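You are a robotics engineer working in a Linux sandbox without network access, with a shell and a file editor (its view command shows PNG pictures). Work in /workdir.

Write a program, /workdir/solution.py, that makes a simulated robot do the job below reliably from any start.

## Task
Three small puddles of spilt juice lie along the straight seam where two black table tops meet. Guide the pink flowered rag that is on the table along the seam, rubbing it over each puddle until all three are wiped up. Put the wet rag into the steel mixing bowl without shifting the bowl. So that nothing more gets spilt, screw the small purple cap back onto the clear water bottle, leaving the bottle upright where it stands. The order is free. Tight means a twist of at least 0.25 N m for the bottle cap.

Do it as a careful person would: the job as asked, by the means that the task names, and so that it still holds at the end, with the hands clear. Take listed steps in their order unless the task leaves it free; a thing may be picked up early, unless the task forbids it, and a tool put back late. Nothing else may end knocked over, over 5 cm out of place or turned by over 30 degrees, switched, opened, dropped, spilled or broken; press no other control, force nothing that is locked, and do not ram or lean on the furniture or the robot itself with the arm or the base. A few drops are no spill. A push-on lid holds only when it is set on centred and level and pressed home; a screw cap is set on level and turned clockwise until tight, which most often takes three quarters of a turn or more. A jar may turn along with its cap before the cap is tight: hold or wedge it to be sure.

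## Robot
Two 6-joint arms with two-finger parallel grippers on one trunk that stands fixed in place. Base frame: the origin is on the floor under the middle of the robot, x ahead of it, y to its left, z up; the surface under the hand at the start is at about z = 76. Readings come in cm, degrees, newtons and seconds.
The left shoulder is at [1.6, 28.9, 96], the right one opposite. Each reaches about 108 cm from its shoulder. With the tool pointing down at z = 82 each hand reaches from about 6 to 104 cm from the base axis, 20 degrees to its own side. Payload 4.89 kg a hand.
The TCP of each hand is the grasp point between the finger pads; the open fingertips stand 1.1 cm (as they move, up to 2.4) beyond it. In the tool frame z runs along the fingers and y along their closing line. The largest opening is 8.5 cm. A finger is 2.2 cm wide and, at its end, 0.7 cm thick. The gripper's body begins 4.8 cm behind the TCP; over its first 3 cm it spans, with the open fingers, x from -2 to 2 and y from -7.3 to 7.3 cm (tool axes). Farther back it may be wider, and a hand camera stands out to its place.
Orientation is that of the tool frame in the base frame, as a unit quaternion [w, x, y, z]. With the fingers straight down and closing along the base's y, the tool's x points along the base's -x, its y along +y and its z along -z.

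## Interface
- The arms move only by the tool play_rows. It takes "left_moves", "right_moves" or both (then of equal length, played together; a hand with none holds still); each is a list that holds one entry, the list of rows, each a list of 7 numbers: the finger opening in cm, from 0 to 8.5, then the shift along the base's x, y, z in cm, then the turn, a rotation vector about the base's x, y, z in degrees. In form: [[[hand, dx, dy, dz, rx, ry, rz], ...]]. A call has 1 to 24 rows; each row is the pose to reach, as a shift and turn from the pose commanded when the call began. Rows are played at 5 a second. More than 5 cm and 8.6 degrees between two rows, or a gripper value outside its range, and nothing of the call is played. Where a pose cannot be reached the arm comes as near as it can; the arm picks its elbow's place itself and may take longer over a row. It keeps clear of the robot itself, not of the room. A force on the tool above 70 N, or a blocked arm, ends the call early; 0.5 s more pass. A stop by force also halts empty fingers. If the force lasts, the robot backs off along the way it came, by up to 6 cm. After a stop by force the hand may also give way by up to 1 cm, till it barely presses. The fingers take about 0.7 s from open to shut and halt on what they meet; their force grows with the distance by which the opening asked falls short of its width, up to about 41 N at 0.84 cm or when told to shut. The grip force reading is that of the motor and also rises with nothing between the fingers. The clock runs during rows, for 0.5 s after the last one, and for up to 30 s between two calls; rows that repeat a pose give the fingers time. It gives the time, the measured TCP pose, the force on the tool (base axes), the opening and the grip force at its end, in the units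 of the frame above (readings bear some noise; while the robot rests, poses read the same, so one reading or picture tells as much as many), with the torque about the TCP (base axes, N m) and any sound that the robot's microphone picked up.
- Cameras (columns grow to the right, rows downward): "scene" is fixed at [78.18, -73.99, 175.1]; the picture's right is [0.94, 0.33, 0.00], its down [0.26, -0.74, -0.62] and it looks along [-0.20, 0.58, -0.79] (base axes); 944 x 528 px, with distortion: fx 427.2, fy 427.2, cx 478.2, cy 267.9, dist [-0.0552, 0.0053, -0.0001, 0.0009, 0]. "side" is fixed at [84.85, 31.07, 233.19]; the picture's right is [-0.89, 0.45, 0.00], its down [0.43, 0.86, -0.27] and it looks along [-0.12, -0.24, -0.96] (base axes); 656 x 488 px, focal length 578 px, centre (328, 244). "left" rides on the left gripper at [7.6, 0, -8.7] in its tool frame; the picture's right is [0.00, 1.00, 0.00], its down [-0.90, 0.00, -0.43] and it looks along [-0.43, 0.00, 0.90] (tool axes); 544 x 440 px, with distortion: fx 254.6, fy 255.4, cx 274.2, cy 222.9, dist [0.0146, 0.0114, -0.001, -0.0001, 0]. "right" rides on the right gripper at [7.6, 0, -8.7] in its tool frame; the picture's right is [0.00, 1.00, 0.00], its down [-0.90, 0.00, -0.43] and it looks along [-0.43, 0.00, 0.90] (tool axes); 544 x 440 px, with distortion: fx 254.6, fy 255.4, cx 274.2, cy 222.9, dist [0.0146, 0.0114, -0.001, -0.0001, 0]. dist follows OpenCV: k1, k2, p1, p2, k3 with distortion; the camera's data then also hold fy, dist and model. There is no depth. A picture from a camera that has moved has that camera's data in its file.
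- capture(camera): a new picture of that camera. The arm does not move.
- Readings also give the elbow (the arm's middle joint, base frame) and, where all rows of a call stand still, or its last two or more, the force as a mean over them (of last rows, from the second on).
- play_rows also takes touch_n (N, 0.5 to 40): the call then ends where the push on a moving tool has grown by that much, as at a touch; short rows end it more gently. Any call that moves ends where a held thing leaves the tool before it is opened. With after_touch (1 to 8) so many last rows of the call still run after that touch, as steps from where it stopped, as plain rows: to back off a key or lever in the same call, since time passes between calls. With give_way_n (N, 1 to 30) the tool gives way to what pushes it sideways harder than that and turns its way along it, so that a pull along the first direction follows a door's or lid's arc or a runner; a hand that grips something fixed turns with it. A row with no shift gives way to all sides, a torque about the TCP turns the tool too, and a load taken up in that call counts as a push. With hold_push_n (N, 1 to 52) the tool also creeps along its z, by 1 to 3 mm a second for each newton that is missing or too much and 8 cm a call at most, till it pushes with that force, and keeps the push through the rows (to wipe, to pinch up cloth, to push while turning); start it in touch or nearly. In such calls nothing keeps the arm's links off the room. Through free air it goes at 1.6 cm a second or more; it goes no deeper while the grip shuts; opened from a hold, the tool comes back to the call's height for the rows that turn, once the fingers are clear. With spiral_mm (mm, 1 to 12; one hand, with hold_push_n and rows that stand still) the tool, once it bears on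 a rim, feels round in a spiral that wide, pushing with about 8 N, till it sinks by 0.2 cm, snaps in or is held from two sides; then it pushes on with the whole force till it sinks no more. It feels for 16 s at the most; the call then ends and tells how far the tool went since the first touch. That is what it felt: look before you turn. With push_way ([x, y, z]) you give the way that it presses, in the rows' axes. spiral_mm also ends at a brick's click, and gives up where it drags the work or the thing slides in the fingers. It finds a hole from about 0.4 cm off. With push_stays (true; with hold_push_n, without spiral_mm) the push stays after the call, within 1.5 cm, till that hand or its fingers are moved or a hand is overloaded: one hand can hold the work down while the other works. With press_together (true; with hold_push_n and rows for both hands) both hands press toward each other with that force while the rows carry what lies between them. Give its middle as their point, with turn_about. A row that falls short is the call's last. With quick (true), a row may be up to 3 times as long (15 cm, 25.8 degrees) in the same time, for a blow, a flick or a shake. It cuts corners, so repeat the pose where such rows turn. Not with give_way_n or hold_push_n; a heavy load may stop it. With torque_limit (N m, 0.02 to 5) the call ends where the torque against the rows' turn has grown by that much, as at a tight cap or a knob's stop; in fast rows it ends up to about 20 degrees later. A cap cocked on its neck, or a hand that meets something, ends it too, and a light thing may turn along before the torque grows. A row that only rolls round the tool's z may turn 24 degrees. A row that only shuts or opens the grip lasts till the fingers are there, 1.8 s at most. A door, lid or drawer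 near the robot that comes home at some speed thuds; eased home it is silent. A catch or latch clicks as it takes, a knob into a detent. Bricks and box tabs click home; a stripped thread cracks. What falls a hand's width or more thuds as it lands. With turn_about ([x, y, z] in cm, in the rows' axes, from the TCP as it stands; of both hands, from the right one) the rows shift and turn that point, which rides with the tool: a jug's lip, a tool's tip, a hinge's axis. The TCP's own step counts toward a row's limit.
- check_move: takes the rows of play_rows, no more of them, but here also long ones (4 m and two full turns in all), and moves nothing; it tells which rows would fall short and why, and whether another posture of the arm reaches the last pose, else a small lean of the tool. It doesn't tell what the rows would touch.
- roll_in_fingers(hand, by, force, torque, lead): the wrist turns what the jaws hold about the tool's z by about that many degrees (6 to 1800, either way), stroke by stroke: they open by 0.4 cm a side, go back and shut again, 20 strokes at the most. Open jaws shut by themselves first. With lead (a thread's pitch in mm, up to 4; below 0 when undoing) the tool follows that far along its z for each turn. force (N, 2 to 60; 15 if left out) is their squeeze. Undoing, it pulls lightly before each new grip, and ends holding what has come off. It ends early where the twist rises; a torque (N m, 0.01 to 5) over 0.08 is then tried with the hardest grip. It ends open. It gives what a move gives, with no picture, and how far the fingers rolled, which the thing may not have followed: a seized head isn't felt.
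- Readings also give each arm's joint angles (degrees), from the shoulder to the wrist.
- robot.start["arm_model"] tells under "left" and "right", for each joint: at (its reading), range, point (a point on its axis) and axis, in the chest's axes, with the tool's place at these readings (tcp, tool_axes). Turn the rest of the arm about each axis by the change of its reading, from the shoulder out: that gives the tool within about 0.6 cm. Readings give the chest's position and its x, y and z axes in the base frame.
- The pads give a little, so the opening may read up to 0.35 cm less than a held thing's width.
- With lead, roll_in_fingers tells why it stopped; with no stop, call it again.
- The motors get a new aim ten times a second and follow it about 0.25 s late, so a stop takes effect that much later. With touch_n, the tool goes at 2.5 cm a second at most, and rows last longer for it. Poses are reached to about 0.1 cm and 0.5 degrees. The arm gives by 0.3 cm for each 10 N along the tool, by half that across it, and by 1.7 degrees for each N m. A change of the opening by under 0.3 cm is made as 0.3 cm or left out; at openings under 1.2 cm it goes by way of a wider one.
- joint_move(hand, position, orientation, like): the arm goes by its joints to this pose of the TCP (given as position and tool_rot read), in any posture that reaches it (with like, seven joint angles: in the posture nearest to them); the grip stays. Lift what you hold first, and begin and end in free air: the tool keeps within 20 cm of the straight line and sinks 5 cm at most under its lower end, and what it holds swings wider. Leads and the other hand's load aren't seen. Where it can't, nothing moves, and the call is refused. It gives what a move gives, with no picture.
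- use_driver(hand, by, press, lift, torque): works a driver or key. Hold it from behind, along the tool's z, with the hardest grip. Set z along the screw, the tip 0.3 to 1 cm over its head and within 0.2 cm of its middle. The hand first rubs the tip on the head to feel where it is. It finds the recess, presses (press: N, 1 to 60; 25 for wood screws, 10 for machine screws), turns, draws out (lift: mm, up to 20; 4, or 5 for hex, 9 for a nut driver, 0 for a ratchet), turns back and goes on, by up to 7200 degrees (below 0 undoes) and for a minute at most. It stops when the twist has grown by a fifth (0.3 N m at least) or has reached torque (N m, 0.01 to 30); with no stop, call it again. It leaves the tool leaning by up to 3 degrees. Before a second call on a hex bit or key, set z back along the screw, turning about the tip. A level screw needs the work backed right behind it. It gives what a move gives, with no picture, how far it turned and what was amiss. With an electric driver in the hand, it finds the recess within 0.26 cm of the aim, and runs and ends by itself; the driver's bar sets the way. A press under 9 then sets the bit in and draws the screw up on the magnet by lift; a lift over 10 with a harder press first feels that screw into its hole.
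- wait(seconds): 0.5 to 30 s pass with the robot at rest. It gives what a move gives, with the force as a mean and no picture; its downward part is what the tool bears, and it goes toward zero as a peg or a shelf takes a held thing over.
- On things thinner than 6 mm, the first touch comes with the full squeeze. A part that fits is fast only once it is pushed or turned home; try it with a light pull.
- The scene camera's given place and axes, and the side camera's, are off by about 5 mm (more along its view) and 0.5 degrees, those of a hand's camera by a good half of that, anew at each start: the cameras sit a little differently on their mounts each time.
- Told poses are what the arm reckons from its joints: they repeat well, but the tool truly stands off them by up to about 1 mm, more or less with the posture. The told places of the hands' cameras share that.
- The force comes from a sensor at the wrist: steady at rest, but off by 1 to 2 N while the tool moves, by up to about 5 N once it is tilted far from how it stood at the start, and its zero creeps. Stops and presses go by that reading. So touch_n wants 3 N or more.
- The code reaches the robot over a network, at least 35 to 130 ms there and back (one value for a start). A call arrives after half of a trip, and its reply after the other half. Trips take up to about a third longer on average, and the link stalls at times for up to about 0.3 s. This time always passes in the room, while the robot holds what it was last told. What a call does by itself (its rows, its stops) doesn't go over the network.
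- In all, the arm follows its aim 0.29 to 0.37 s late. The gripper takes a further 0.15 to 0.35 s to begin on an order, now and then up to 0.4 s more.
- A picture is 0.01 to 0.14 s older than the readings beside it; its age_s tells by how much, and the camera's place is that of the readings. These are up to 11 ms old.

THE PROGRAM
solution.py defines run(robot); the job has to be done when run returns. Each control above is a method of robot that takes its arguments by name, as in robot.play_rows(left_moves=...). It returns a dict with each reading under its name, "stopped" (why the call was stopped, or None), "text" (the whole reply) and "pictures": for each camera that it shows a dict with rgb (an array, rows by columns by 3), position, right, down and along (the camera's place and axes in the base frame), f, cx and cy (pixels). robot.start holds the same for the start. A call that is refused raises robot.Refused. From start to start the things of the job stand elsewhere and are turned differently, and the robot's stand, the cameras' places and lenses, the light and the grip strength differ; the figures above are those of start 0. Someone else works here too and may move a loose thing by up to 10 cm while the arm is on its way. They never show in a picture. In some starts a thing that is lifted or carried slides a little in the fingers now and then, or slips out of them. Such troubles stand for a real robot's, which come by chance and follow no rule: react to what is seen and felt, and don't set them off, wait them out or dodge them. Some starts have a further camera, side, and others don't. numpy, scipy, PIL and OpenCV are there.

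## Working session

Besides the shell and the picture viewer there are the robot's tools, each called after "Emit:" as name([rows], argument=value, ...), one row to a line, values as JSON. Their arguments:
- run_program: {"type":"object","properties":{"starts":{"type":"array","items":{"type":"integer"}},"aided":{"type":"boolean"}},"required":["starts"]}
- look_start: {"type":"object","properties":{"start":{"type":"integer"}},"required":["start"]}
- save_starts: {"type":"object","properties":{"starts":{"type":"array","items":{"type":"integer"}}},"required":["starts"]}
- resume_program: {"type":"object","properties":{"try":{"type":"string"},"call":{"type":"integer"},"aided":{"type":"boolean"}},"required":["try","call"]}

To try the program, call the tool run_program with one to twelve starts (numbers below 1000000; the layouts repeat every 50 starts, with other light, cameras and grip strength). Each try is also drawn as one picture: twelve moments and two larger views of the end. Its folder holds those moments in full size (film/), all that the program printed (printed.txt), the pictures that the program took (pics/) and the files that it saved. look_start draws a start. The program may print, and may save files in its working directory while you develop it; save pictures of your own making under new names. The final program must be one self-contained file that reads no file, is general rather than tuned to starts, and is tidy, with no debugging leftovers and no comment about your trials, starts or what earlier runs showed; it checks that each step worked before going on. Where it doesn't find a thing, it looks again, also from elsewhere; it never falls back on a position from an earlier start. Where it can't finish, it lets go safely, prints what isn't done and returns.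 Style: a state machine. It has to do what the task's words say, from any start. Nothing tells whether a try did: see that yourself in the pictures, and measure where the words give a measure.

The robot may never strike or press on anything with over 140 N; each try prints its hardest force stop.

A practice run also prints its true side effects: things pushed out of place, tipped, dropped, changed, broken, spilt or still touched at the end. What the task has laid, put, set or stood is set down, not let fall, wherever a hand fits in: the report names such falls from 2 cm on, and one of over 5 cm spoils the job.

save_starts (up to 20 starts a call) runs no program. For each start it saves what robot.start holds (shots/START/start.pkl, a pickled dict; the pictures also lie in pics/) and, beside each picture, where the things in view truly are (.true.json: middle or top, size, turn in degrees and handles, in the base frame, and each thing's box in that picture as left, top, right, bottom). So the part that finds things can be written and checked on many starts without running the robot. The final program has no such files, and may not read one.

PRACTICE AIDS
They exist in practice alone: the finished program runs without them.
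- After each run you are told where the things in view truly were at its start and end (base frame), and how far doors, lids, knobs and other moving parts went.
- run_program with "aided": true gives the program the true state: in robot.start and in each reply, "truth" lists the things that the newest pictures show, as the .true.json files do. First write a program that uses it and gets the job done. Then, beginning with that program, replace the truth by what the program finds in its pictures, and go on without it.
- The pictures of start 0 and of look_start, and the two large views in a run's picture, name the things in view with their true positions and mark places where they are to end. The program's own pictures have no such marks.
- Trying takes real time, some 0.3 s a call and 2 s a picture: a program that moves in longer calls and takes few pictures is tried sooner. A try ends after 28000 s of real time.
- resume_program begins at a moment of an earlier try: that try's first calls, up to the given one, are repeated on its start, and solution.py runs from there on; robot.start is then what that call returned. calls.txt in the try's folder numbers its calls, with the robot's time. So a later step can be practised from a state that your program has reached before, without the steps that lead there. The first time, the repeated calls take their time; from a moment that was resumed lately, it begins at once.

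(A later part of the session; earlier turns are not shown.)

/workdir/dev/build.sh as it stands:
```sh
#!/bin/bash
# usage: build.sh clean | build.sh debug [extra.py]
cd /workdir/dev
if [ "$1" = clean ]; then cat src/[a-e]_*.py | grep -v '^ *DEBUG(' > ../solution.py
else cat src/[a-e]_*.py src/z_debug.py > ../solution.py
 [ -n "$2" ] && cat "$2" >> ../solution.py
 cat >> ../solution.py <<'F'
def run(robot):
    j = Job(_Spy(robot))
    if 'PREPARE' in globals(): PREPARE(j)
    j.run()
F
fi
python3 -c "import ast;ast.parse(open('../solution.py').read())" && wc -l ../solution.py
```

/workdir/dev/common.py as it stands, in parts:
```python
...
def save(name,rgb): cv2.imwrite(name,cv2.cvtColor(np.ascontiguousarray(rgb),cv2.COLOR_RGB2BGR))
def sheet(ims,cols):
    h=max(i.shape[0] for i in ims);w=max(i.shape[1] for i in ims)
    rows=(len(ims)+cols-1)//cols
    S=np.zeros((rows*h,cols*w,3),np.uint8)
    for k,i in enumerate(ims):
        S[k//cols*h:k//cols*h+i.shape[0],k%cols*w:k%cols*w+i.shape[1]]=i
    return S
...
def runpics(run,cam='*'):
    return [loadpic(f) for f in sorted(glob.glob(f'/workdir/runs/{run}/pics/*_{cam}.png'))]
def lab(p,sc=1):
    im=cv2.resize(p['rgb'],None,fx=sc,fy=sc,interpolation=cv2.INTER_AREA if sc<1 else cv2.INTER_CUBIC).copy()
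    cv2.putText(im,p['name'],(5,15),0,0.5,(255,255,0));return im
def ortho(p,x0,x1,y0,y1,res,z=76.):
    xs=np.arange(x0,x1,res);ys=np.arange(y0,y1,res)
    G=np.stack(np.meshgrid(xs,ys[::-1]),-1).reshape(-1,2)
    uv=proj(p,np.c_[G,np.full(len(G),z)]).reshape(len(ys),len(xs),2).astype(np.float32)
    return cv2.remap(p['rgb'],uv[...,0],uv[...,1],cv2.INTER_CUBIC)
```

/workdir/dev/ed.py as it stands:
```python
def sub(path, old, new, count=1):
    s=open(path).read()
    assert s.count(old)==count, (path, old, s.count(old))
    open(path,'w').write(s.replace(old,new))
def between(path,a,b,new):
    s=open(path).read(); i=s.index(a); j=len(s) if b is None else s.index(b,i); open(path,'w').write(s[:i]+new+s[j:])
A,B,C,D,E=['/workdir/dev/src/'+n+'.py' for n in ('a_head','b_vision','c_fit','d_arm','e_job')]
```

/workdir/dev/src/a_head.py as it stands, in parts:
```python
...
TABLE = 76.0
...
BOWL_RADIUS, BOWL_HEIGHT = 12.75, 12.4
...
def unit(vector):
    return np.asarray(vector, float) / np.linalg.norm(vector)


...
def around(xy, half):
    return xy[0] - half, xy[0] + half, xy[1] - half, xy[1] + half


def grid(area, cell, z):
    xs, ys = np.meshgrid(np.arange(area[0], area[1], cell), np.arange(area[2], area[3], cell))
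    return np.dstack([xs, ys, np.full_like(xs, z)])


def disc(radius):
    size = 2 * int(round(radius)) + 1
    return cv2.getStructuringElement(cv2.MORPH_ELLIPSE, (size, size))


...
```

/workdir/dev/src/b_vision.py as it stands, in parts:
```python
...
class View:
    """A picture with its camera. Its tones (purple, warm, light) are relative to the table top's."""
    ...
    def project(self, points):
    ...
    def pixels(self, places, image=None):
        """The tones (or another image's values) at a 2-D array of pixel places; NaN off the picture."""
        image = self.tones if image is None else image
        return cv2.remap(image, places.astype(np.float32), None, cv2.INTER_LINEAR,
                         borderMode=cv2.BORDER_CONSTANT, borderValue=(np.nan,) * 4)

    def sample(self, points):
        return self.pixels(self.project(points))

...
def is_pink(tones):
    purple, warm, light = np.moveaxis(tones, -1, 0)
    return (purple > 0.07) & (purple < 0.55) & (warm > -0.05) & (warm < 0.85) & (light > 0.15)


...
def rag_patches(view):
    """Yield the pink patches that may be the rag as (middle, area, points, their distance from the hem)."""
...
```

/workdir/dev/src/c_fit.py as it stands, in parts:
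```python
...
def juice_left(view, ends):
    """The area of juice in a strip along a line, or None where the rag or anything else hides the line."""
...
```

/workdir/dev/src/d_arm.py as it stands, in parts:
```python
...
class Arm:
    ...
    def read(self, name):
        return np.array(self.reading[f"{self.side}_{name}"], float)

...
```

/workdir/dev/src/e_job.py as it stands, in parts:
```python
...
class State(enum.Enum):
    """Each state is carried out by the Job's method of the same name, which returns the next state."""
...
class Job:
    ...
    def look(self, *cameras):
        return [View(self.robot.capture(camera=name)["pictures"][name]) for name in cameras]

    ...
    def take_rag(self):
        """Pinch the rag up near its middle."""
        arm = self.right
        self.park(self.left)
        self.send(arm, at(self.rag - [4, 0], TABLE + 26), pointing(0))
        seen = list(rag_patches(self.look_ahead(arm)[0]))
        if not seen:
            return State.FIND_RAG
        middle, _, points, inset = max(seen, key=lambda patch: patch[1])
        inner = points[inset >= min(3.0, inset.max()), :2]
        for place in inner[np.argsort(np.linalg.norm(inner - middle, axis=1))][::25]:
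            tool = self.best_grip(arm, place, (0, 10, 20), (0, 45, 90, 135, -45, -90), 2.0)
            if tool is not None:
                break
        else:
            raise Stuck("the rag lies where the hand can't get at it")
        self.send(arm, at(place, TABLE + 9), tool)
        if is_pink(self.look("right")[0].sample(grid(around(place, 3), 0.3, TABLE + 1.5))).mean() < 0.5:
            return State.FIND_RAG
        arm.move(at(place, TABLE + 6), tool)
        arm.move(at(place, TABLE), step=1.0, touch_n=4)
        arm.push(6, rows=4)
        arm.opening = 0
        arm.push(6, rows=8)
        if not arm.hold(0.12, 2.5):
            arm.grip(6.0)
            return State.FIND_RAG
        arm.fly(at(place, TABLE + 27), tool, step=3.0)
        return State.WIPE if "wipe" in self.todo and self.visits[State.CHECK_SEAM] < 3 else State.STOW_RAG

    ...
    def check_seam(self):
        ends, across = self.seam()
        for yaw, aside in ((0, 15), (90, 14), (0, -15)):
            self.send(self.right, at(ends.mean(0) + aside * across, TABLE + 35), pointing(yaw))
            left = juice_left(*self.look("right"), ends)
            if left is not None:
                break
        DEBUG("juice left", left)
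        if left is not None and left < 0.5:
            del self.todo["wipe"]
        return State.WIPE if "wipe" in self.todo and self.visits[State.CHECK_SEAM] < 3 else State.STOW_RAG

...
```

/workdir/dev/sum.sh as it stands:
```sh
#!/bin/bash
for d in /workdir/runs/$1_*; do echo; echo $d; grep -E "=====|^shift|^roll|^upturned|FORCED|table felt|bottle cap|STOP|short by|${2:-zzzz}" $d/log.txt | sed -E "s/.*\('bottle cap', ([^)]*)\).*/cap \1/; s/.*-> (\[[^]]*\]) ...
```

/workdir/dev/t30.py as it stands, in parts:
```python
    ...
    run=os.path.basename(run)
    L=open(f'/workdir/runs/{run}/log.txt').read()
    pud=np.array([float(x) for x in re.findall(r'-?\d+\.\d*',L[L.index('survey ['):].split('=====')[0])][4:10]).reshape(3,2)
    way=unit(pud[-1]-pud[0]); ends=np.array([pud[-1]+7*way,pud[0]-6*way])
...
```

View /workdir/runs/033_start16/film.png

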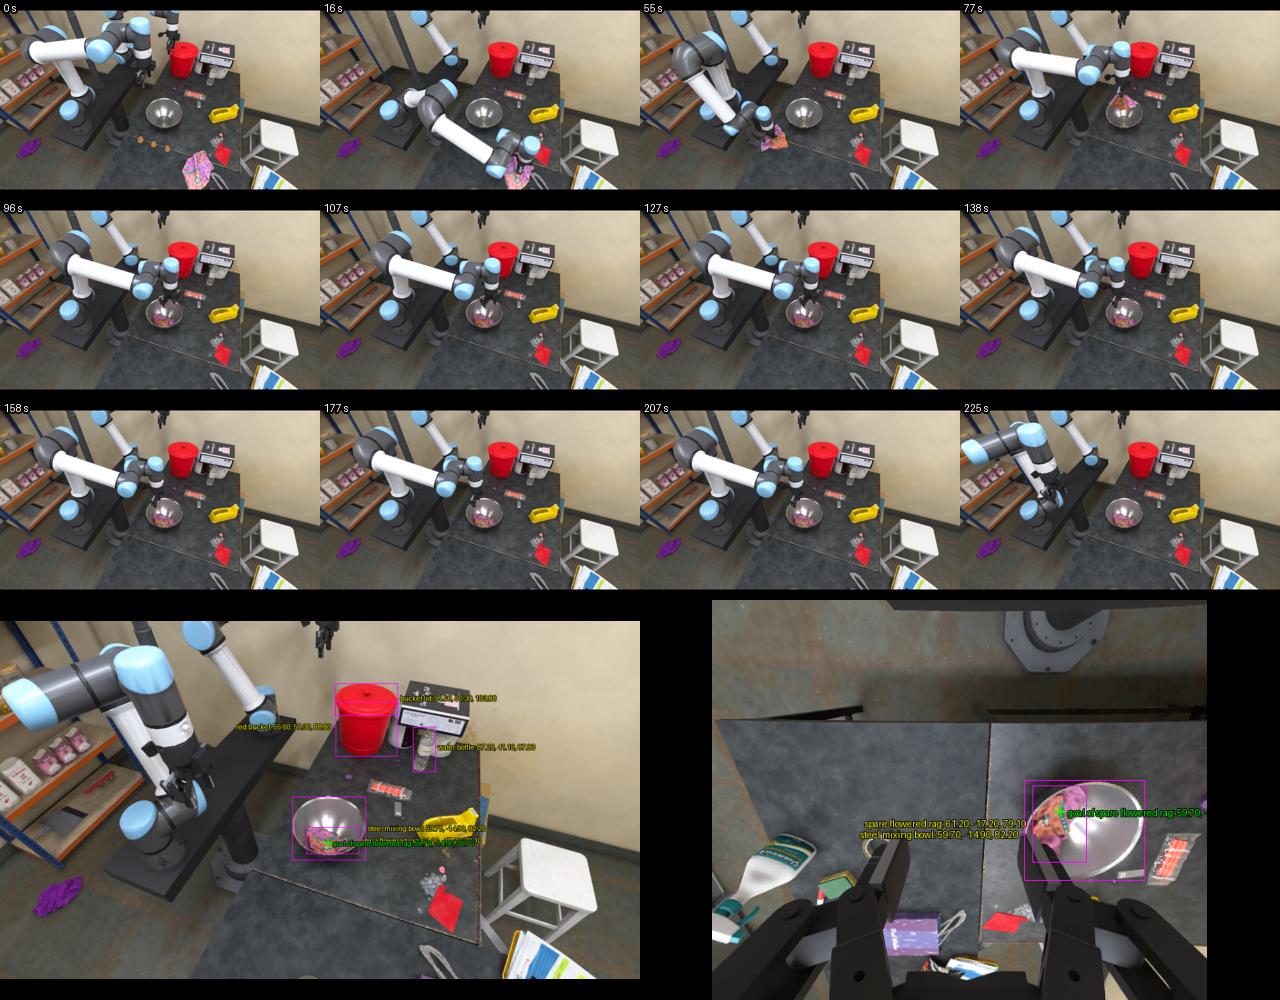

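```bash
cd /workdir/dev; cat > t31.py <<'P'
from common import *
import sys,re
exec(''.join(open(f'/workdir/dev/src/{n}.py').read() for n in('a_head','b_vision','c_fit','d_arm')))
def DEBUG(*a): pass
ims=[]
for run in sorted(glob.glob('/workdir/runs/03[23]_*')):
    run=os.path.basename(run); k=0
    for p in runpics(run,'right'):
        if abs(p['position'][2]-93.7)<0.6 and k<3:
            v=View(p); R=np.array([-0.9*p['down']-0.43*p['along'],p['right'],-0.43*p['down']+0.9*p['along']]).T
            place=(p['position']-R@[7.6,0,-8.7])[:2]
            t=v.sample(grid(around(place,3),0.3,TABLE+1.5))
            top=v.sample(grid((40, 100, -70, 50), 1.0, TABLE)).reshape(-1,3)
            print(run,p['name'],place.round(1),is_pink(t).mean().round(2),np.nanmedian(t,(0,1)).round(2),(t[...,0]>0.07).mean().round(2)); k+=1
            if run[-2:] in('16','40') and run[2]=='3' and k>1: ims.append(lab(p))
ims+=[lab(p) for p in runpics('033_start39','right') if abs(p['position'][2]-119.7)<0.6][:3]
save('/tmp/a.png',sheet(ims,3))
P
python3 t31.py
```

```text
032_start16 140_right [ 90.6 -41. ] 0.79 [0.35 0.06 0.67] 0.81
032_start31 136_right [ 95.5 -46.5] 0.84 [0.39 0.08 0.68] 0.86
032_start34 135_right [ 95.5 -46.1] 0.82 [0.39 0.08 0.69] 0.84
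032_start35 150_right [ 96.  -46.5] 0.82 [0.4  0.09 0.69] 0.84
033_start16 015_right [ 90.5 -41. ] 0.81 [0.38 0.07 0.68] 0.83
033_start16 061_right [ 64.1 -18.5] 0.05 [ 0.12  0.65 -0.31] 0.74
033_start16 073_right [ 64.5 -18.5] 0.05 [ 0.13  0.61 -0.32] 0.74
033_start36 015_right [ 90.4 -47. ] 0.82 [0.38 0.09 0.63] 0.83
033_start36 039_right [ 90.5 -44.9] 0.71 [0.17 0.22 0.6 ] 0.74
033_start37 015_right [ 96.  -41.6] 0.81 [0.39 0.09 0.73] 0.83
033_start37 045_right [ 63.  -33.5] 0.57 [0.43 0.17 0.3 ] 0.96
033_start39 015_right [ 90.6 -36. ] 0.81 [0.39 0.07 0.71] 0.83
033_start39 061_right [ 63.  -15.5] 0.54 [0.27 0.49 0.18] 1.0
033_start40 016_right [ 95.4 -36.5] 0.82 [0.39 0.09 0.68] 0.84
033_start40 065_right [58.9  0.1] 0.2 [0.13 0.54 0.03] 0.66
033_start40 079_right [57.4  0. ] 0.24 [0.11 0.52 0.09] 0.57
033_start41 015_right [ 96.  -47.1] 0.82 [0.39 0.09 0.7 ] 0.84
033_start41 039_right [ 87.  -41.1] 0.7 [0.25 0.06 0.67] 0.8
```

View /tmp/a.png

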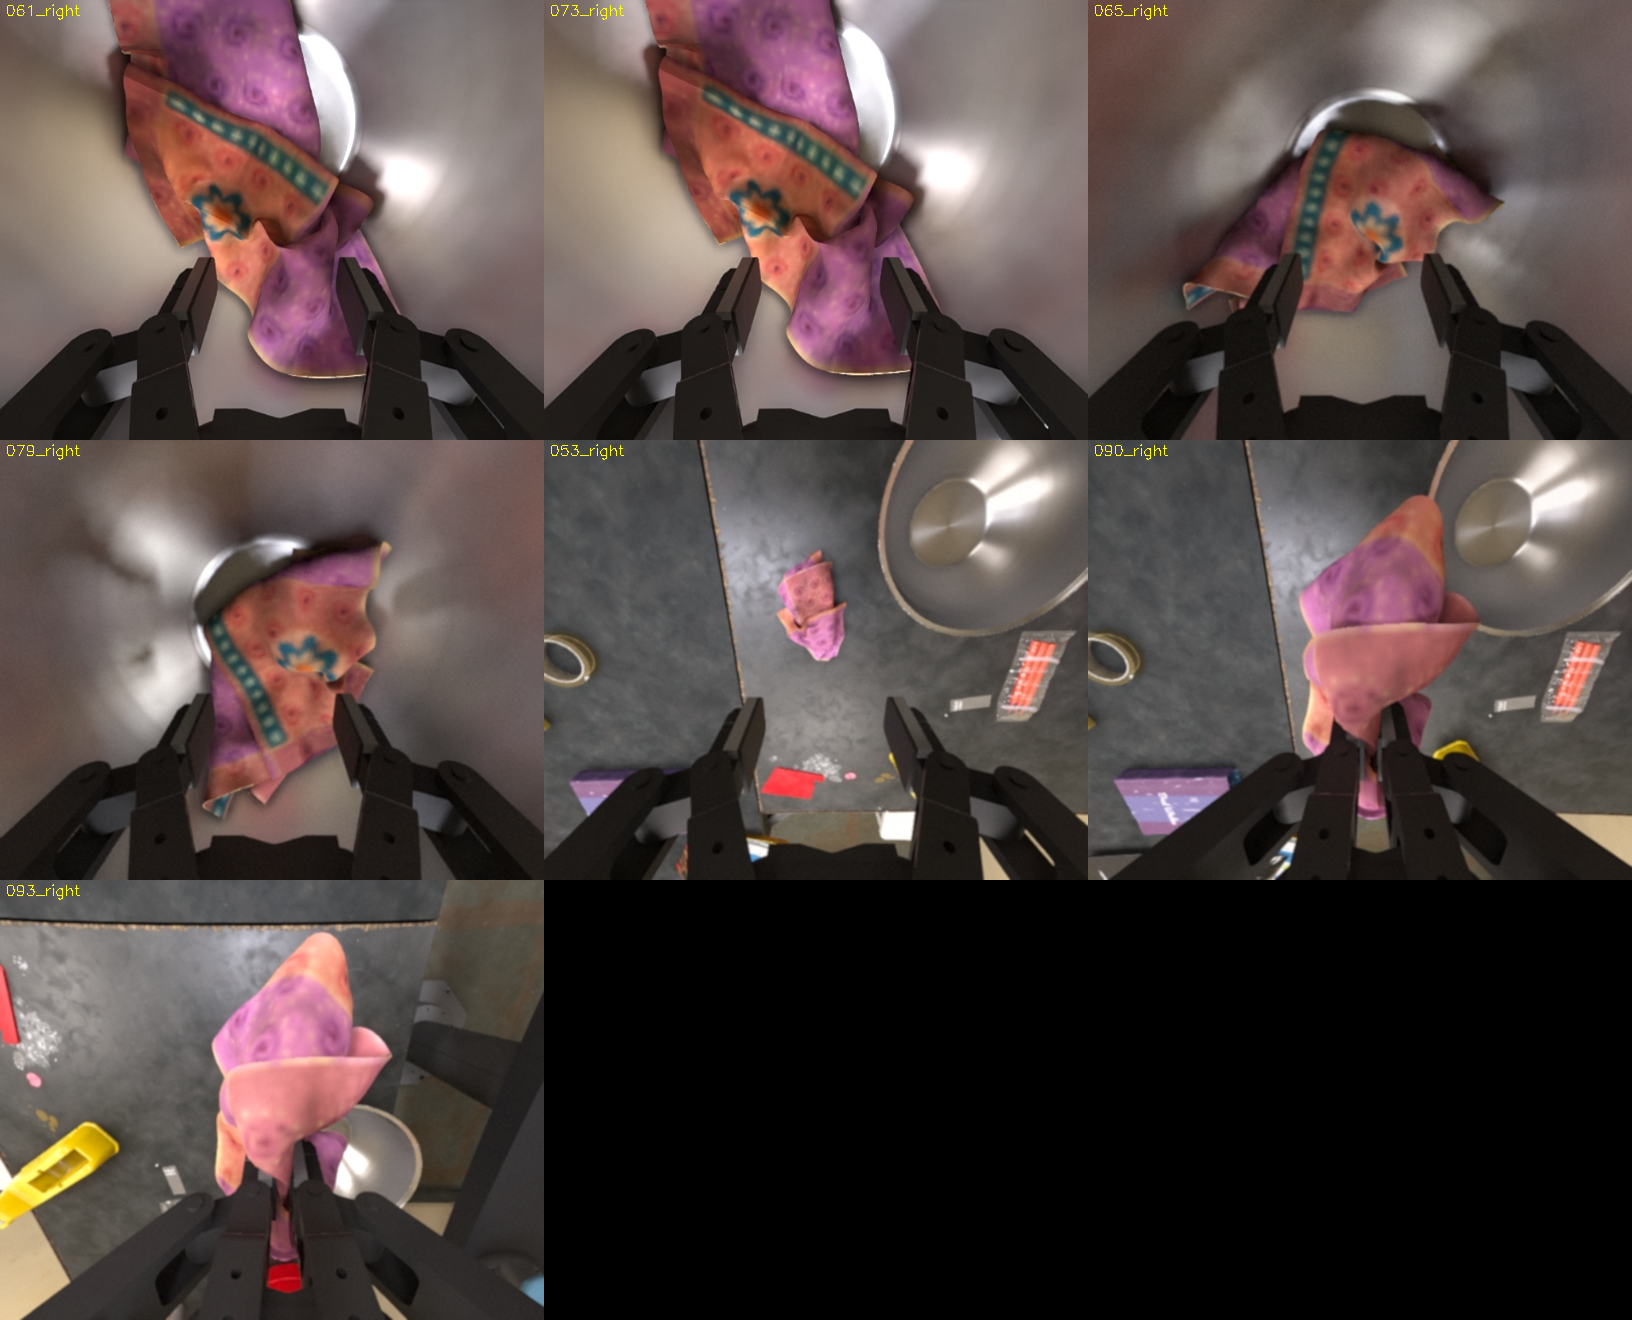

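```bash
cd /workdir/dev; cat > t32.py <<'P'
from common import *
import sys,re,warnings
warnings.simplefilter('ignore')
exec(''.join(open(f'/workdir/dev/src/{n}.py').read() for n in('a_head','b_vision','c_fit','d_arm')))
def DEBUG(*a): pass
ims=[]
for run in sorted(glob.glob('/workdir/runs/033_*')):
    run=os.path.basename(run)
    L=open(f'/workdir/runs/{run}/log.txt').read()
    pud=np.array([float(x) for x in re.findall(r'-?\d+\.\d*',L[L.index('survey ['):].split('=====')[0])][4:10]).reshape(3,2)
    way=unit(pud[-1]-pud[0]); ends=np.array([pud[-1]+7*way,pud[0]-6*way])
    for p in [p for p in runpics(run,'right') if abs(p['position'][2]-119.7)<0.6][:4]:
        view=View(p)
        way = unit(ends[1] - ends[0])
        along, across = np.meshgrid(np.arange(0, np.linalg.norm(ends[1] - ends[0]), 0.2), np.arange(-10, 10, 0.2))
        xy = ends[0] + along[..., None] * way + across[..., None] * [-way[1], way[0]]
        P=np.dstack([xy, np.full_like(along, TABLE)])
        tones = view.sample(P)
        rgb=np.nan_to_num(view.pixels(view.project(P),view.rgb)).astype(np.uint8)
        rag = cv2.dilate(cv2.morphologyEx(is_pink(tones).astype(np.uint8), cv2.MORPH_OPEN, disc(3)), disc(14))
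        m=np.dstack([rag*255,is_pink(tones)*255,(abs(across)<2.5)*128]).astype(np.uint8)
        im=cv2.resize(np.hstack([rgb,m]),None,fx=1.5,fy=1.5).copy(); cv2.putText(im,f"{run[4:]} {p['name']} {juice_left(view,ends)}",(5,15),0,0.5,(255,255,0)); ims.append(im)
save('/tmp/a.png',sheet(ims,3))
P
python3 t32.py
```

```text
(no output)
```

View /tmp/a.png

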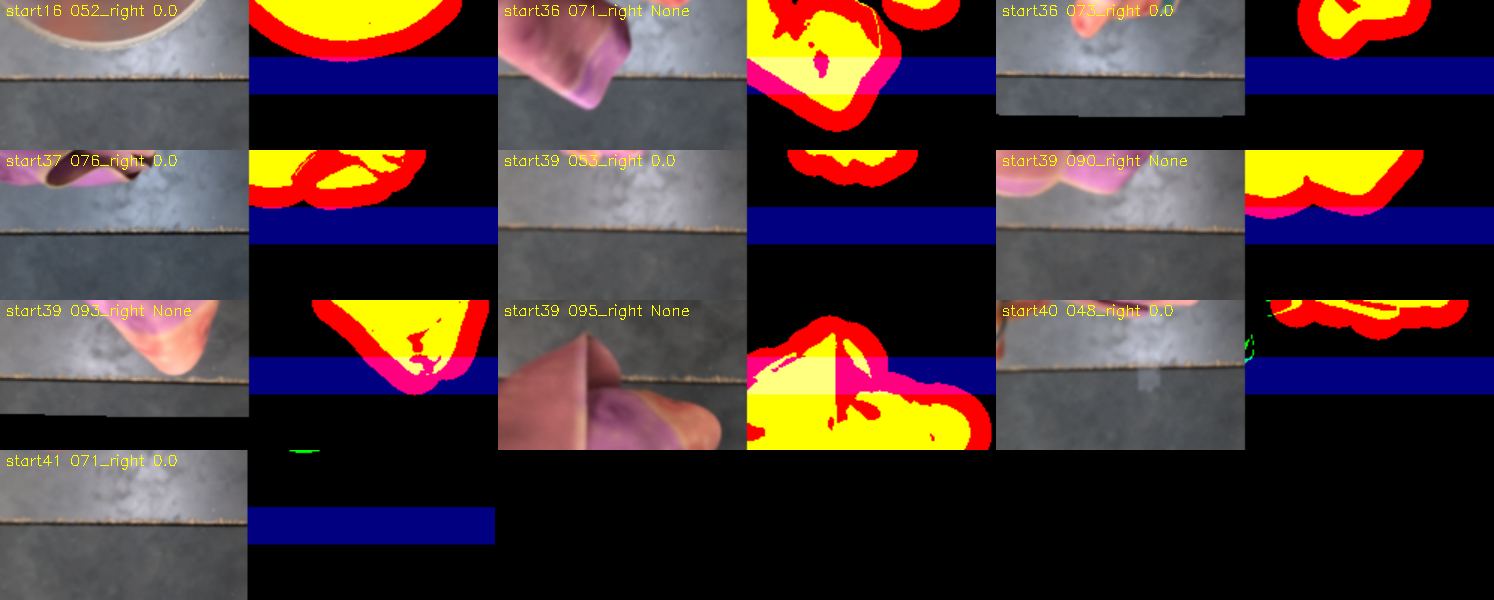

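```bash
cd /workdir/dev; cat > t33.py <<'P'
from common import *
run='033_start40'
ps=runpics(run,'right')
ims=[]
for p in ps[:12]:
    o=ortho(p,45,85,-38,-22,0.08)
    o=np.clip((o.astype(float)-50)*2.2,0,255).astype(np.uint8); cv2.putText(o,p['name'],(5,15),0,0.5,(255,255,0)); ims.append(o)
save('/tmp/a.png',sheet(ims,3))
P
python3 t33.py; sed -n '/===== wipe/,/===== check_seam/p' ../runs/033_start40/log.txt | cut -c1-200; grep survey ../runs/033_start40/log.txt
```

```text
===== wipe
routes [3.0]
[22] 32.6 r 12x[0.0, -14.42, 5.56, 0.42, -6.03, 4.95, 89.65]  -> [81.02, -30.86, 103.09] yaw 90.1 lean [-0.2, -0.0] F [0.6, 0.1, -0.2] T [-0.01, 0.12, -0.02] w 0.32 g 5.3 
[23] capture right ('spare flower', [81.0, -30.9, 96.5], None, None) ('steel mixing', [57.6, 2.0, 82.2], 6.0, 0) ('water bottle', [92.2, 46.1, 87.8], 38.0, 0)
[24] capture scene ('spare flower', [80.9, -30.9, 96.5], None, None) ('steel mixing', [57.6, 2.0, 82.2], 6.0, 0) ('water bottle', [92.2, 46.1, 87.8], 38.0, 0)
lanes {np.float64(-3.0): np.float64(14.489999999999995), np.float64(-2.5): np.float64(14.489999999999995), np.float64(-2.0): np.float64(14.489999999999995), np.float64(-1.5): np.float64(14.48999999999
[25] 35.0 r 7x[0.0, 0.02, -0.02, -21.59, -0.0, -0.16, -0.08]  -> [81.06, -30.86, 81.47] yaw 89.8 lean [0.2, -0.1] F [0.1, 0.0, 0.2] T [-0.01, 0.04, -0.01] w 0.32 g 5.2 
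[26] 37.0 r 6x[0.0, -0.02, -0.02, -5.47, 0.0, 0.0, 0.0] {'touch_n': 4} -> [81.09, -30.89, 79.25] yaw 89.8 lean [0.2, -0.0] F [0.6, -0.4, 0.9] T [0.07, 0.07, -0.02] w 0.32 g 5.5 STOP stopped in row 4 (
[27] 42.3 r 23x[0.0, -33.12, -0.53, 0.0, 0.0, 0.0, 0.0] {'hold_push_n': 8} -> [48.08, -31.47, 78.84] yaw 89.9 lean [0.6, -0.0] F [4.8, -0.3, 10.0] T [0.12, 0.01, -0.01] w 0.36 g 5.8 
[28] 47.4 r 22x[0.0, 32.96, 0.59, 0.0, 0.0, 0.0, 0.0] {'hold_push_n': 8} -> [80.75, -30.83, 78.77] yaw 90.0 lean [0.1, -0.1] F [-3.4, 0.2, 7.4] T [-0.05, 0.04, 0.0] w 0.32 g 5.8 
[29] 48.4 r 2x[0.0, 0.31, -1.55, 0.0, 0.0, 0.0, 0.0] {'hold_push_n': 8} -> [81.16, -32.24, 78.75] yaw 90.0 lean [0.4, 0.2] F [-0.7, 3.3, 8.8] T [0.11, 0.04, -0.01] w 0.32 g 5.9 
[30] 53.7 r 23x[0.0, -33.17, -0.68, 0.0, 0.0, 0.0, 0.0] {'hold_push_n': 8} -> [48.13, -33.1, 78.72] yaw 89.9 lean [0.6, -0.0] F [3.2, 0.0, 7.5] T [0.06, 0.01, -0.03] w 0.32 g 5.5 
[31] 55.0 r 3x[0.0, -0.19, 3.18, 0.0, 0.0, 0.0, 0.0] {'hold_push_n': 8} -> [47.87, -29.99, 78.69] yaw 89.9 lean [0.4, -0.2] F [0.5, -3.5, 8.7] T [0.01, 0.05, -0.02] w 0.32 g 5.0 
[32] 60.3 r 23x[0.0, 33.14, 0.61, 0.0, 0.0, 0.0, 0.0] {'hold_push_n': 8} -> [80.88, -29.37, 78.74] yaw 90.0 lean [0.1, -0.1] F [-2.6, -0.6, 8.0] T [0.07, 0.11, 0.0] w 0.32 g 5.3 
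[33] 61.4 r 2x[0.0, 0.16, -1.51, 0.0, 0.0, 0.0, 0.0] {'hold_push_n': 8} -> [81.15, -30.68, 78.73] yaw 90.0 lean [0.2, 0.1] F [0.0, 2.3, 6.9] T [0.09, 0.08, -0.01] w 0.32 g 5.3 
[34] 66.7 r 23x[0.0, -33.18, -0.74, 0.0, 0.0, 0.0, 0.0] {'hold_push_n': 8} -> [48.12, -31.58, 78.69] yaw 89.8 lean [0.6, -0.0] F [4.2, 0.3, 9.9] T [0.09, 0.04, -0.05] w 0.32 g 6.0 
[35] 71.8 r 22x[0.0, 32.92, 0.7, 0.0, 0.0, 0.0, 0.0] {'hold_push_n': 8} -> [80.82, -30.86, 78.73] yaw 90.0 lean [0.1, -0.1] F [-3.2, -0.2, 9.1] T [0.02, 0.07, 0.0] w 0.32 g 5.4 
[36] 73.9 r 7x[0.0, 0.0, 0.0, 24.27, 0.08, 0.08, -0.0]  -> [80.84, -30.88, 102.7] yaw 89.9 lean [0.2, -0.1] F [0.5, 0.2, -0.7] T [-0.05, 0.09, -0.03] w 0.32 g 5.3 
===== check_seam
===== survey
survey [61. 54.] [57.363  1.58 ] [[ 53.968 -31.319]
```

View /tmp/a.png

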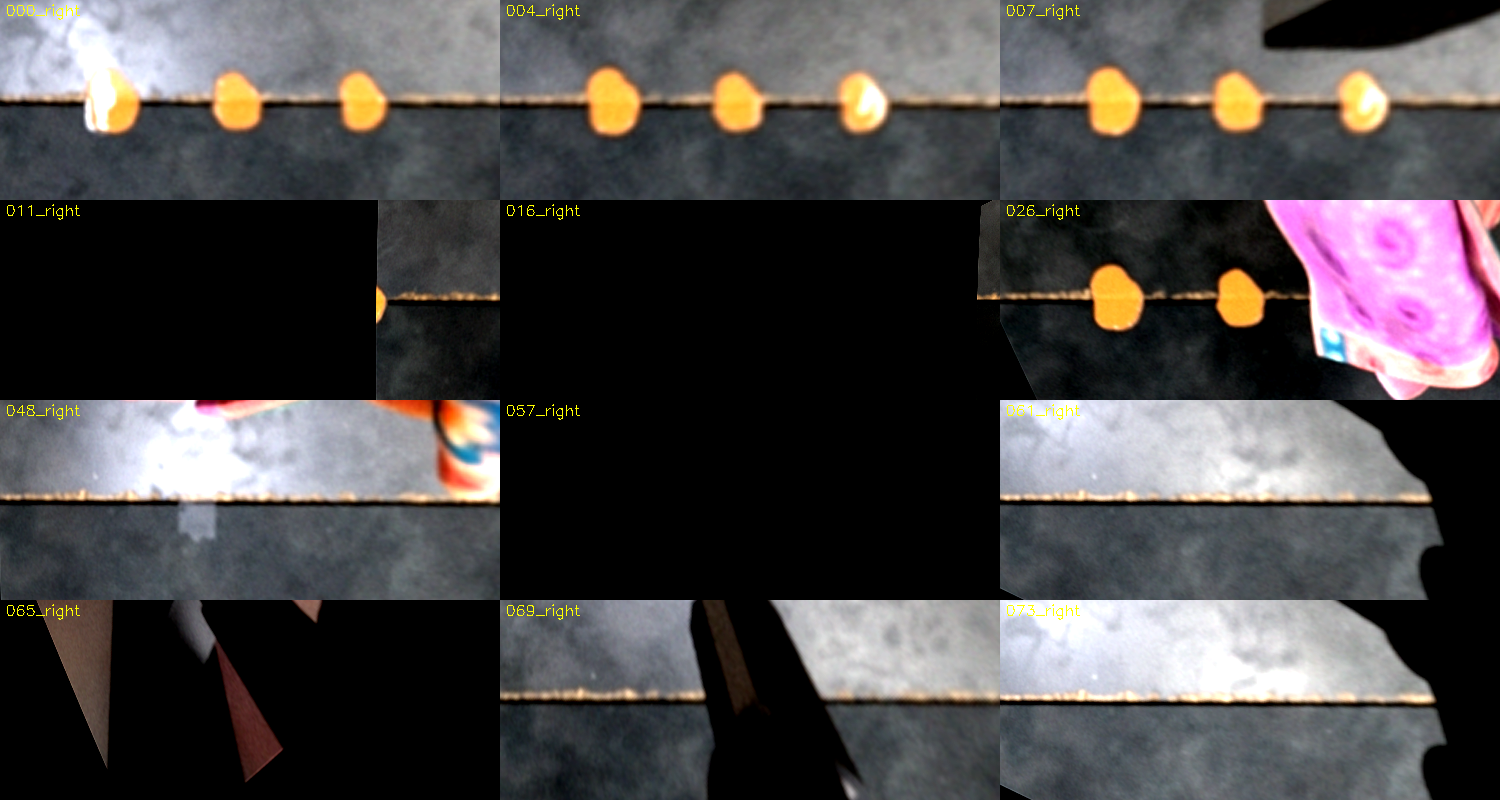

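```bash
cd /workdir/dev; python3 - <<'P'
from ed import *
sub(C,'disc(3)), disc(14))','disc(3)), disc(11))')
sub(E,'((0, 15), (90, 14), (0, -15))','((0, 17), (0, 27), (90, 14), (0, -24))')
sub(E,'''        inner = points[inset >= min(3.0, inset.max()), :2]
''','''        if np.linalg.norm(middle - self.bowl) < BOWL_RADIUS:
            middle = self.bowl
        inner = points[inset >= min(3.0, inset.max()), :2]
''')
sub(E,'''        if is_pink(self.look("right")[0].sample(grid(around(place, 3), 0.3, TABLE + 1.5))).mean() < 0.5:
            return State.FIND_RAG
''','''        purple = self.look("right")[0].sample(grid(around(place, 3), 0.3, TABLE + 1.5))[..., 0]
        if np.mean(purple > 0.07) < 0.45:
            return State.FIND_RAG
''')
P
./build.sh debug x_ragdrop.py
```

```text
1414 ../solution.py
```

Emit:
run_program(starts=[39,16,40], aided=true)

```text
start 39: the program ran to its end; ended at 182 s after 85 calls; force stops 0; side effects: none; picture: runs/034_start39/film.png
truly, at the start (base frame, cm): spare flowered rag middle [91.3, -37.1, 76.7], its own corners [[92.7, -22.9, 76.1], [85.5, -37.9, 76.2], [89.2, -50.9, 76.2], [94.5, -35.6, 78.5]], 41% lying open; steel mixing bowl middle [50.3, 5.0, 82.2], turned -3.0 degrees; water bottle middle [87.2, 46.1, 87.8], turned 38.0 degrees; bucket lid middle [55.6, 55.3, 103.8], turned 90.0 degrees; bottle cap middle [57.0, 27.0, 76.7], turned 90.0 degrees; birthday candle pack middle [76.7, 25.8, 76.9], turned 90.0 degrees
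truly, at the end (base frame, cm): spare flowered rag middle [50.2, 6.8, 78.7], its own corners [[50.4, 5.4, 76.4], [49.4, 11.1, 77.1], [51.8, 0.5, 76.5], [53.8, 7.1, 77.0]], 16% lying open; steel mixing bowl middle [50.3, 5.0, 82.2], turned -3.0 degrees; water bottle middle [87.2, 46.1, 87.8], turned 38.0 degrees; bucket lid middle [55.6, 55.3, 103.8], turned 90.0 degrees; bottle cap middle [57.0, 27.0, 76.7], turned 90.0 degrees; red bucket middle [55.6, 55.3, 88.8], turned 90.0 degrees
Something slipped out of the fingers at CHECK_SEAM; looking for it.
Not done: the cap is not screwed tight onto the bottle.

start 16: the program ran to its end; ended at 174 s after 84 calls; force stops 0; side effects: none; picture: runs/034_start16/film.png
truly, at the start (base frame, cm): spare flowered rag middle [91.3, -42.1, 76.7], its own corners [[92.7, -27.9, 76.1], [85.5, -42.9, 76.2], [89.2, -55.9, 76.2], [94.5, -40.6, 78.5]], 41% lying open; steel mixing bowl middle [59.7, -14.9, 82.2], turned -175.0 degrees; water bottle middle [87.2, 41.1, 87.8], turned 38.0 degrees; bucket lid middle [55.6, 50.3, 103.8], turned 90.0 degrees; bottle cap middle [57.0, 22.0, 76.7], turned 90.0 degrees; red bucket middle [55.6, 50.3, 88.8], turned 90.0 degrees
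truly, at the end (base frame, cm): spare flowered rag middle [59.2, -12.8, 79.1], its own corners [[58.4, -14.6, 76.5], [56.0, -20.2, 77.4], [62.7, -13.3, 76.4], [53.3, -11.3, 79.7]], 15% lying open; steel mixing bowl middle [59.7, -14.9, 82.2], turned -175.0 degrees; water bottle middle [87.2, 41.1, 87.8], turned 38.0 degrees; bucket lid middle [55.6, 50.3, 103.8], turned 90.0 degrees; red bucket middle [55.6, 50.3, 88.8], turned 90.0 degrees
Something slipped out of the fingers at CHECK_SEAM; looking for it.
Not done: the cap is not screwed tight onto the bottle.

start 40: the program ran to its end; ended at 162 s after 83 calls; force stops 0; side effects: none; picture: runs/034_start40/film.png
truly, at the start (base frame, cm): spare flowered rag middle [96.3, -37.1, 76.7], its own corners [[97.7, -22.9, 76.1], [90.5, -37.9, 76.2], [94.2, -50.9, 76.2], [99.5, -35.6, 78.5]], 41% lying open; steel mixing bowl middle [57.6, 2.0, 82.2], turned 6.0 degrees; water bottle middle [92.2, 46.1, 87.8], turned 38.0 degrees; bottle cap middle [62.0, 27.0, 76.7], turned 90.0 degrees; bucket lid middle [60.6, 55.3, 103.8], turned 90.0 degrees
truly, at the end (base frame, cm): spare flowered rag middle [58.3, -2.7, 80.1], its own corners [[56.7, -7.9, 83.6], [56.4, -12.0, 88.0], [64.4, 0.0, 78.7], [62.6, 4.7, 76.8]], 18% lying open; steel mixing bowl middle [57.6, 2.0, 82.2], turned 6.0 degrees; water bottle middle [92.2, 46.1, 87.8], turned 38.0 degrees; bucket lid middle [60.6, 55.3, 103.8], turned 90.0 degrees
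Something slipped out of the fingers at STOW_RAG; looking for it.
Giving up at TAKE_RAG: the rag lies where the hand can't get at it.
Not done: the cap is not screwed tight onto the bottle; the rag is not in the bowl.
```

```bash
cd /workdir; dev/sum.sh 034 'juice left|rag in bowl' | sed 's/cap \[[^|]*|//g' | tr -d '\n' | sed 's#/workdir#\n&#g' | cut -c1-900; echo; sed -n '/FORCED DROP/,$p' runs/034_start40/log.txt | cut -c1-230 | head -70
```

```text
/workdir/runs/034_start16FORCED variant 2| survey| find_rag| take_rag| wipe|FORCED DROP from [ 59.59 -19.6  110.95]| find_rag| take_rag| wipe| check_seam|juice left 0.0| stow_rag| check_bowl|rag in bowl 309.86999999999415 0.0|
/workdir/runs/034_start39FORCED variant 2| survey| find_rag| take_rag| wipe|FORCED DROP from [ 59.75 -14.31 111.07]| find_rag| take_rag| wipe| check_seam|juice left 0.0| stow_rag| check_bowl|rag in bowl 295.2000000000014 0.0|
/workdir/runs/034_start40FORCED variant 3| survey| find_rag| take_rag| wipe| check_seam|juice left 2.4000000000000004| wipe| check_seam|juice left 0.0|FORCED DROP from [ 60.43  -1.84 109.01]| find_rag| take_rag| find_rag| take_rag|

FORCED DROP from [ 60.43  -1.84 109.01]
===== find_rag
[61] 136.4 r 4x[5.2, 0.0, 0.0, 0.0, 0.0, 0.0, 0.0]  -> [60.43, -1.84, 109.01] yaw 90.0 lean [-0.2, -0.1] F [0.2, -0.3, -0.2] T [0.04, 0.04, -0.01] w 5.24 g 0.0 
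routes [3.0]
[62] 138.3 r 4x[6.0, 0.0, 0.0, 0.0, 0.0, 0.0, 0.0]  -> [60.43, -1.84, 109.01] yaw 90.0 lean [-0.2, -0.1] F [0.1, -0.2, -0.1] T [0.01, 0.02, -0.01] w 6.04 g 0.0 
[63] capture right ('spare flower', [58.3, -2.7, 80.1], None, None) ('steel mixing', [57.6, 2.0, 82.2], 6.0, 0) ('water bottle', [92.2, 46.1, 87.8], 38.0, 0) ('bottle cap', [62.0, 27.0, 76.7], 90.0, 0)
[64] capture scene ('spare flower', [58.3, -2.7, 80.1], None, None) ('steel mixing', [57.6, 2.0, 82.2], 6.0, 0) ('water bottle', [92.2, 46.1, 87.8], 38.0, 0) ('bottle cap', [62.0, 27.0, 76.7], 90.0, 0)
[65] capture side ('spare flower', [58.3, -2.7, 80.1], None, None) ('steel mixing', [57.6, 2.0, 82.2], 6.0, 0) ('water bottle', [92.2, 46.1, 87.8], 38.0, 0) ('bottle cap', [62.0, 27.0, 76.7], 90.0, 0)
===== take_rag
routes [3.0]
routes [3.0]
[66] 141.8 r 12x[6.0, -4.37, 0.17, -7.01, -0.13, -0.25, -90.0]  -> [56.07, -1.57, 102.01] yaw 0.3 lean [0.1, -0.2] F [0.7, 0.0, -0.1] T [-0.01, 0.11, -0.01] w 6.04 g 0.1 
[67] capture right ('spare flower', [58.3, -2.7, 80.1], None, None) ('steel mixing', [57.6, 2.0, 82.2], 6.0, 0) ('water bottle', [92.2, 46.1, 87.8], 38.0, 0) ('bottle cap', [62.0, 27.0, 76.7], 90.0, 0)
[68] capture scene ('spare flower', [58.3, -2.7, 80.1], None, None) ('steel mixing', [57.6, 2.0, 82.2], 6.0, 0) ('water bottle', [92.2, 46.1, 87.8], 38.0, 0) ('bottle cap', [62.0, 27.0, 76.7], 90.0, 0)
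routes [3.0]
[69] 144.8 r 9x[6.0, 8.21, -1.47, 0.49, 5.99, -8.67, 67.17]  -> [64.27, -3.12, 102.47] yaw 67.5 lean [3.8, 9.3] F [0.0, 0.0, 0.2] T [-0.04, -0.01, -0.03] w 6.04 g 0.0 
[70] 147.3 r 9x[6.0, 8.23, -1.38, 0.53, 10.31, 2.02, 67.34]  -> [72.51, -4.44, 102.97] yaw 135.2 lean [-14.1, 13.8] F [0.1, -0.6, 0.5] T [0.02, -0.01, -0.07] w 6.04 g 0.0 
[71] 148.8 r 4x[6.0, -0.01, -0.06, -17.97, 0.05, -0.21, -0.24]  -> [72.52, -4.57, 85.08] yaw 134.9 lean [-13.7, 14.1] F [0.4, -1.1, 0.1] T [0.1, 0.04, -0.06] w 6.04 g 0.1 
[72] capture right ('spare flower', [58.3, -2.7, 80.1], None, None) ('steel mixing', [57.6, 2.0, 82.2], 6.0, 0) ('water bottle', [92.2, 46.1, 87.8], 38.0, 0) ('bottle cap', [62.0, 27.0, 76.7], 90.0, 0)
===== find_rag
[73] 150.4 r 4x[6.0, 0.0, 0.0, 17.92, 0.0, 0.0, 0.0]  -> [72.51, -4.58, 102.94] yaw 134.8 lean [-13.4, 14.2] F [0.5, -1.0, 0.0] T [0.09, 0.08, -0.05] w 6.04 g 0.0 
routes [3.0]
[74] 151.9 r 4x[6.0, 0.0, 0.0, 0.0, 0.0, 0.0, 0.0]  -> [72.51, -4.57, 102.94] yaw 134.9 lean [-13.6, 14.1] F [0.8, -1.1, 0.2] T [0.09, 0.11, -0.04] w 6.04 g 0.1 
[75] capture right ('spare flower', [58.3, -2.7, 80.1], None, None) ('steel mixing', [57.6, 2.0, 82.2], 6.0, 0) ('water bottle', [92.2, 46.1, 87.8], 38.0, 0) ('bottle cap', [62.0, 27.0, 76.7], 90.0, 0)
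[76] capture scene ('spare flower', [58.3, -2.7, 80.1], None, None) ('steel mixing', [57.6, 2.0, 82.2], 6.0, 0) ('water bottle', [92.2, 46.1, 87.8], 38.0, 0) ('bottle cap', [62.0, 27.0, 76.7], 90.0, 0)
[77] capture side ('spare flower', [58.3, -2.7, 80.1], None, None) ('steel mixing', [57.6, 2.0, 82.2], 6.0, 0) ('water bottle', [92.2, 46.1, 87.8], 38.0, 0) ('bottle cap', [62.0, 27.0, 76.7], 90.0, 0)
===== take_rag
routes [3.0]
routes [3.0]
[78] 154.8 r 9x[6.0, -11.52, 0.74, -0.47, -10.41, -1.89, -67.24]  -> [61.01, -3.82, 102.49] yaw 67.4 lean [4.0, 9.1] F [0.0, -0.5, 0.0] T [0.09, -0.01, -0.05] w 6.04 g 0.1 
[79] 157.4 r 9x[6.0, -11.54, 0.73, -0.49, -5.71, 8.88, -67.23]  -> [49.44, -3.04, 102.04] yaw -0.1 lean [-0.1, 0.2] F [0.4, -0.1, -0.4] T [0.04, 0.1, 0.01] w 6.04 g 0.1 
[80] capture right ('spare flower', [58.3, -2.7, 80.1], None, None) ('steel mixing', [57.6, 2.0, 82.2], 6.0, 0) ('water bottle', [92.2, 46.1, 87.8], 38.0, 0) ('bottle cap', [62.0, 27.0, 76.7], 90.0, 0)
[81] capture scene ('spare flower', [58.3, -2.7, 80.1], None, None) ('steel mixing', [57.6, 2.0, 82.2], 6.0, 0) ('water bottle', [92.2, 46.1, 87.8], 38.0, 0) ('bottle cap', [62.0, 27.0, 76.7], 90.0, 0)
routes [3.0]
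routes [3.0]
[82] 158.8 r 2x[6.0, 0.0, 0.0, 5.96, 0.0, 0.0, 0.0]  -> [49.46, -3.07, 107.96] yaw 0.0 lean [-0.1, 0.2] F [0.1, -0.2, -0.8] T [0.03, 0.03, -0.04] w 6.04 g 0.0 
[83] 161.5 r 10x[6.0, -11.45, -38.93, 16.04, -0.23, -0.11, 0.0]  -> [37.94, -41.97, 124.01] yaw -0.0 lean [0.1, 0.3] F [0.4, -0.5, -0.5] T [0.04, 0.09, -0.03] w 6.04 g 0.0 
```

View /workdir/runs/034_start40/film.png

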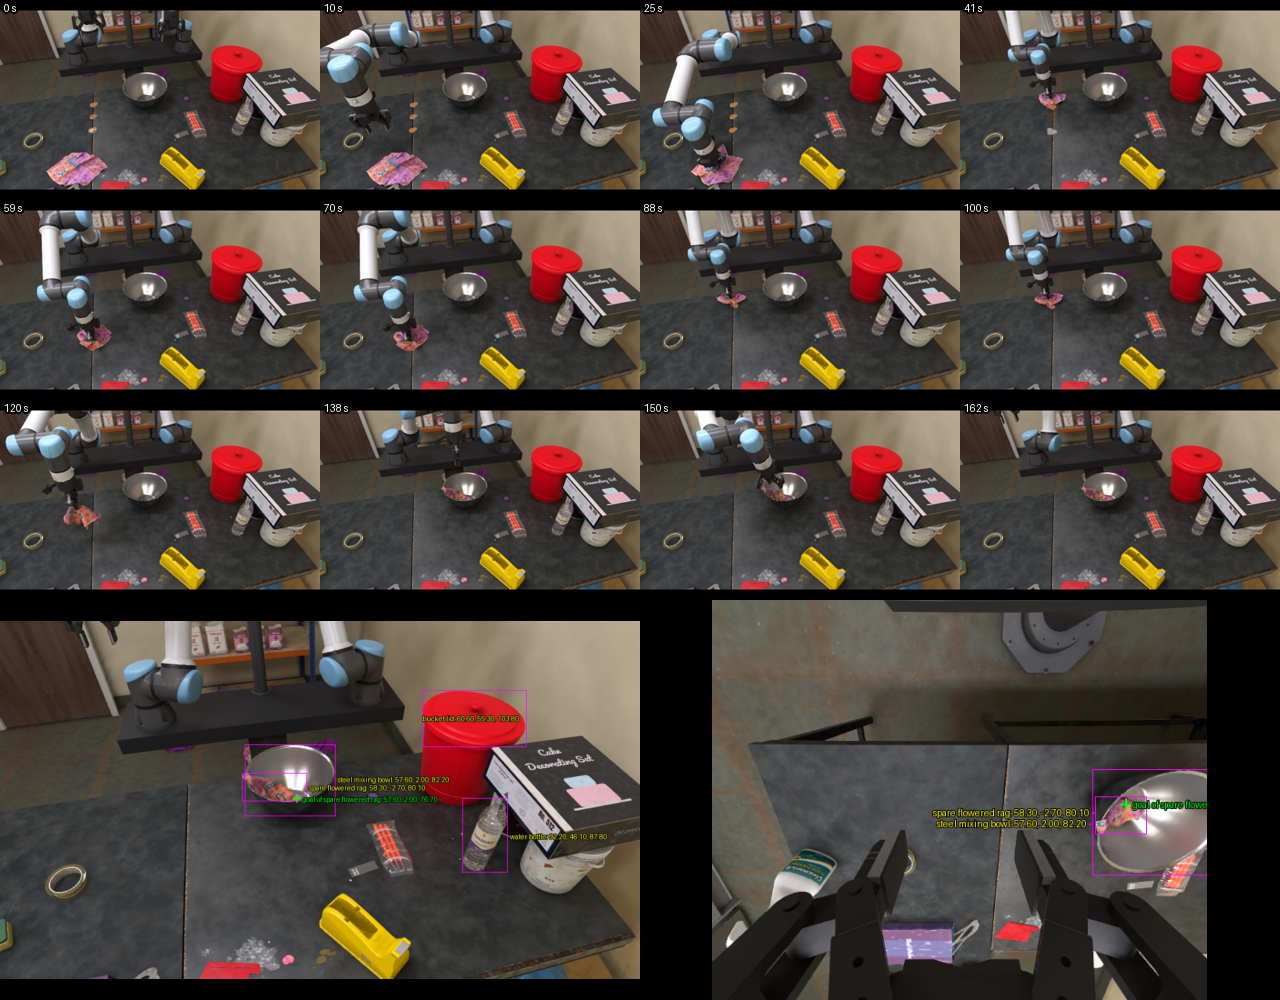

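```bash
cd /workdir/dev; cat > t34.py <<'P'
from common import *
import sys,re,warnings
exec(''.join(open(f'/workdir/dev/src/{n}.py').read() for n in('a_head','b_vision','c_fit','d_arm')))
def DEBUG(*a): pass
run='034_start40'
ps=runpics(run,'right'); print([(p['name'],p['position'].round(0).tolist()) for p in ps])
ims=[]
for p in ps:
    if abs(p['position'][2]-110.7)<0.5 and p['name']>'050':
        v=View(p); im=lab(p)
        for middle,area,pts,inset in rag_patches(v):
            print(p['name'],middle,area,inset.max())
            uv=v.project(pts[inset<0.8]).astype(int)
            for u,w in uv: cv2.circle(im,(u,w),1,(0,255,0))
        ims.append(im)
        t=v.sample(grid(around([57.6,2],20),0.1,TABLE+1.5)); ims.append((np.dstack([is_pink(t),t[...,0]>0.07,t[...,2]>0.15])*255).astype(np.uint8))
    if abs(p['position'][2]-119.7)<0.5:
        o=ortho(p,45,85,-38,-22,0.08)
        o=np.clip((o.astype(float)-40)*1.6,0,255).astype(np.uint8); cv2.putText(o,p['name'],(5,15),0,0.5,(255,255,0)); ims.append(o)
save('/tmp/a.png',sheet(ims,2))
P
python3 t34.py
```

```text
[('000_right', [44.0, -21.0, 129.0]), ('004_right', [30.0, -42.0, 133.0]), ('007_right', [30.0, -42.0, 133.0]), ('011_right', [84.0, -37.0, 111.0]), ('015_right', [88.0, -36.0, 94.0]), ('025_right', [81.0, -38.0, 112.0]), ('047_right', [56.0, -14.0, 120.0]), ('049_right', [81.0, -38.0, 112.0]), ('070_right', [56.0, -14.0, 120.0]), ('072_right', [56.0, -4.0, 120.0]), ('081_right', [60.0, -9.0, 118.0]), ('085_right', [48.0, -2.0, 111.0]), ('090_right', [80.0, -12.0, 91.0]), ('094_right', [80.0, -12.0, 108.0]), ('099_right', [42.0, -3.0, 111.0])]
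085_right [67.26543705 -3.55974338] 311.75 4.5
099_right [60.78960396 -3.91831683] 101.0 2.8969
```

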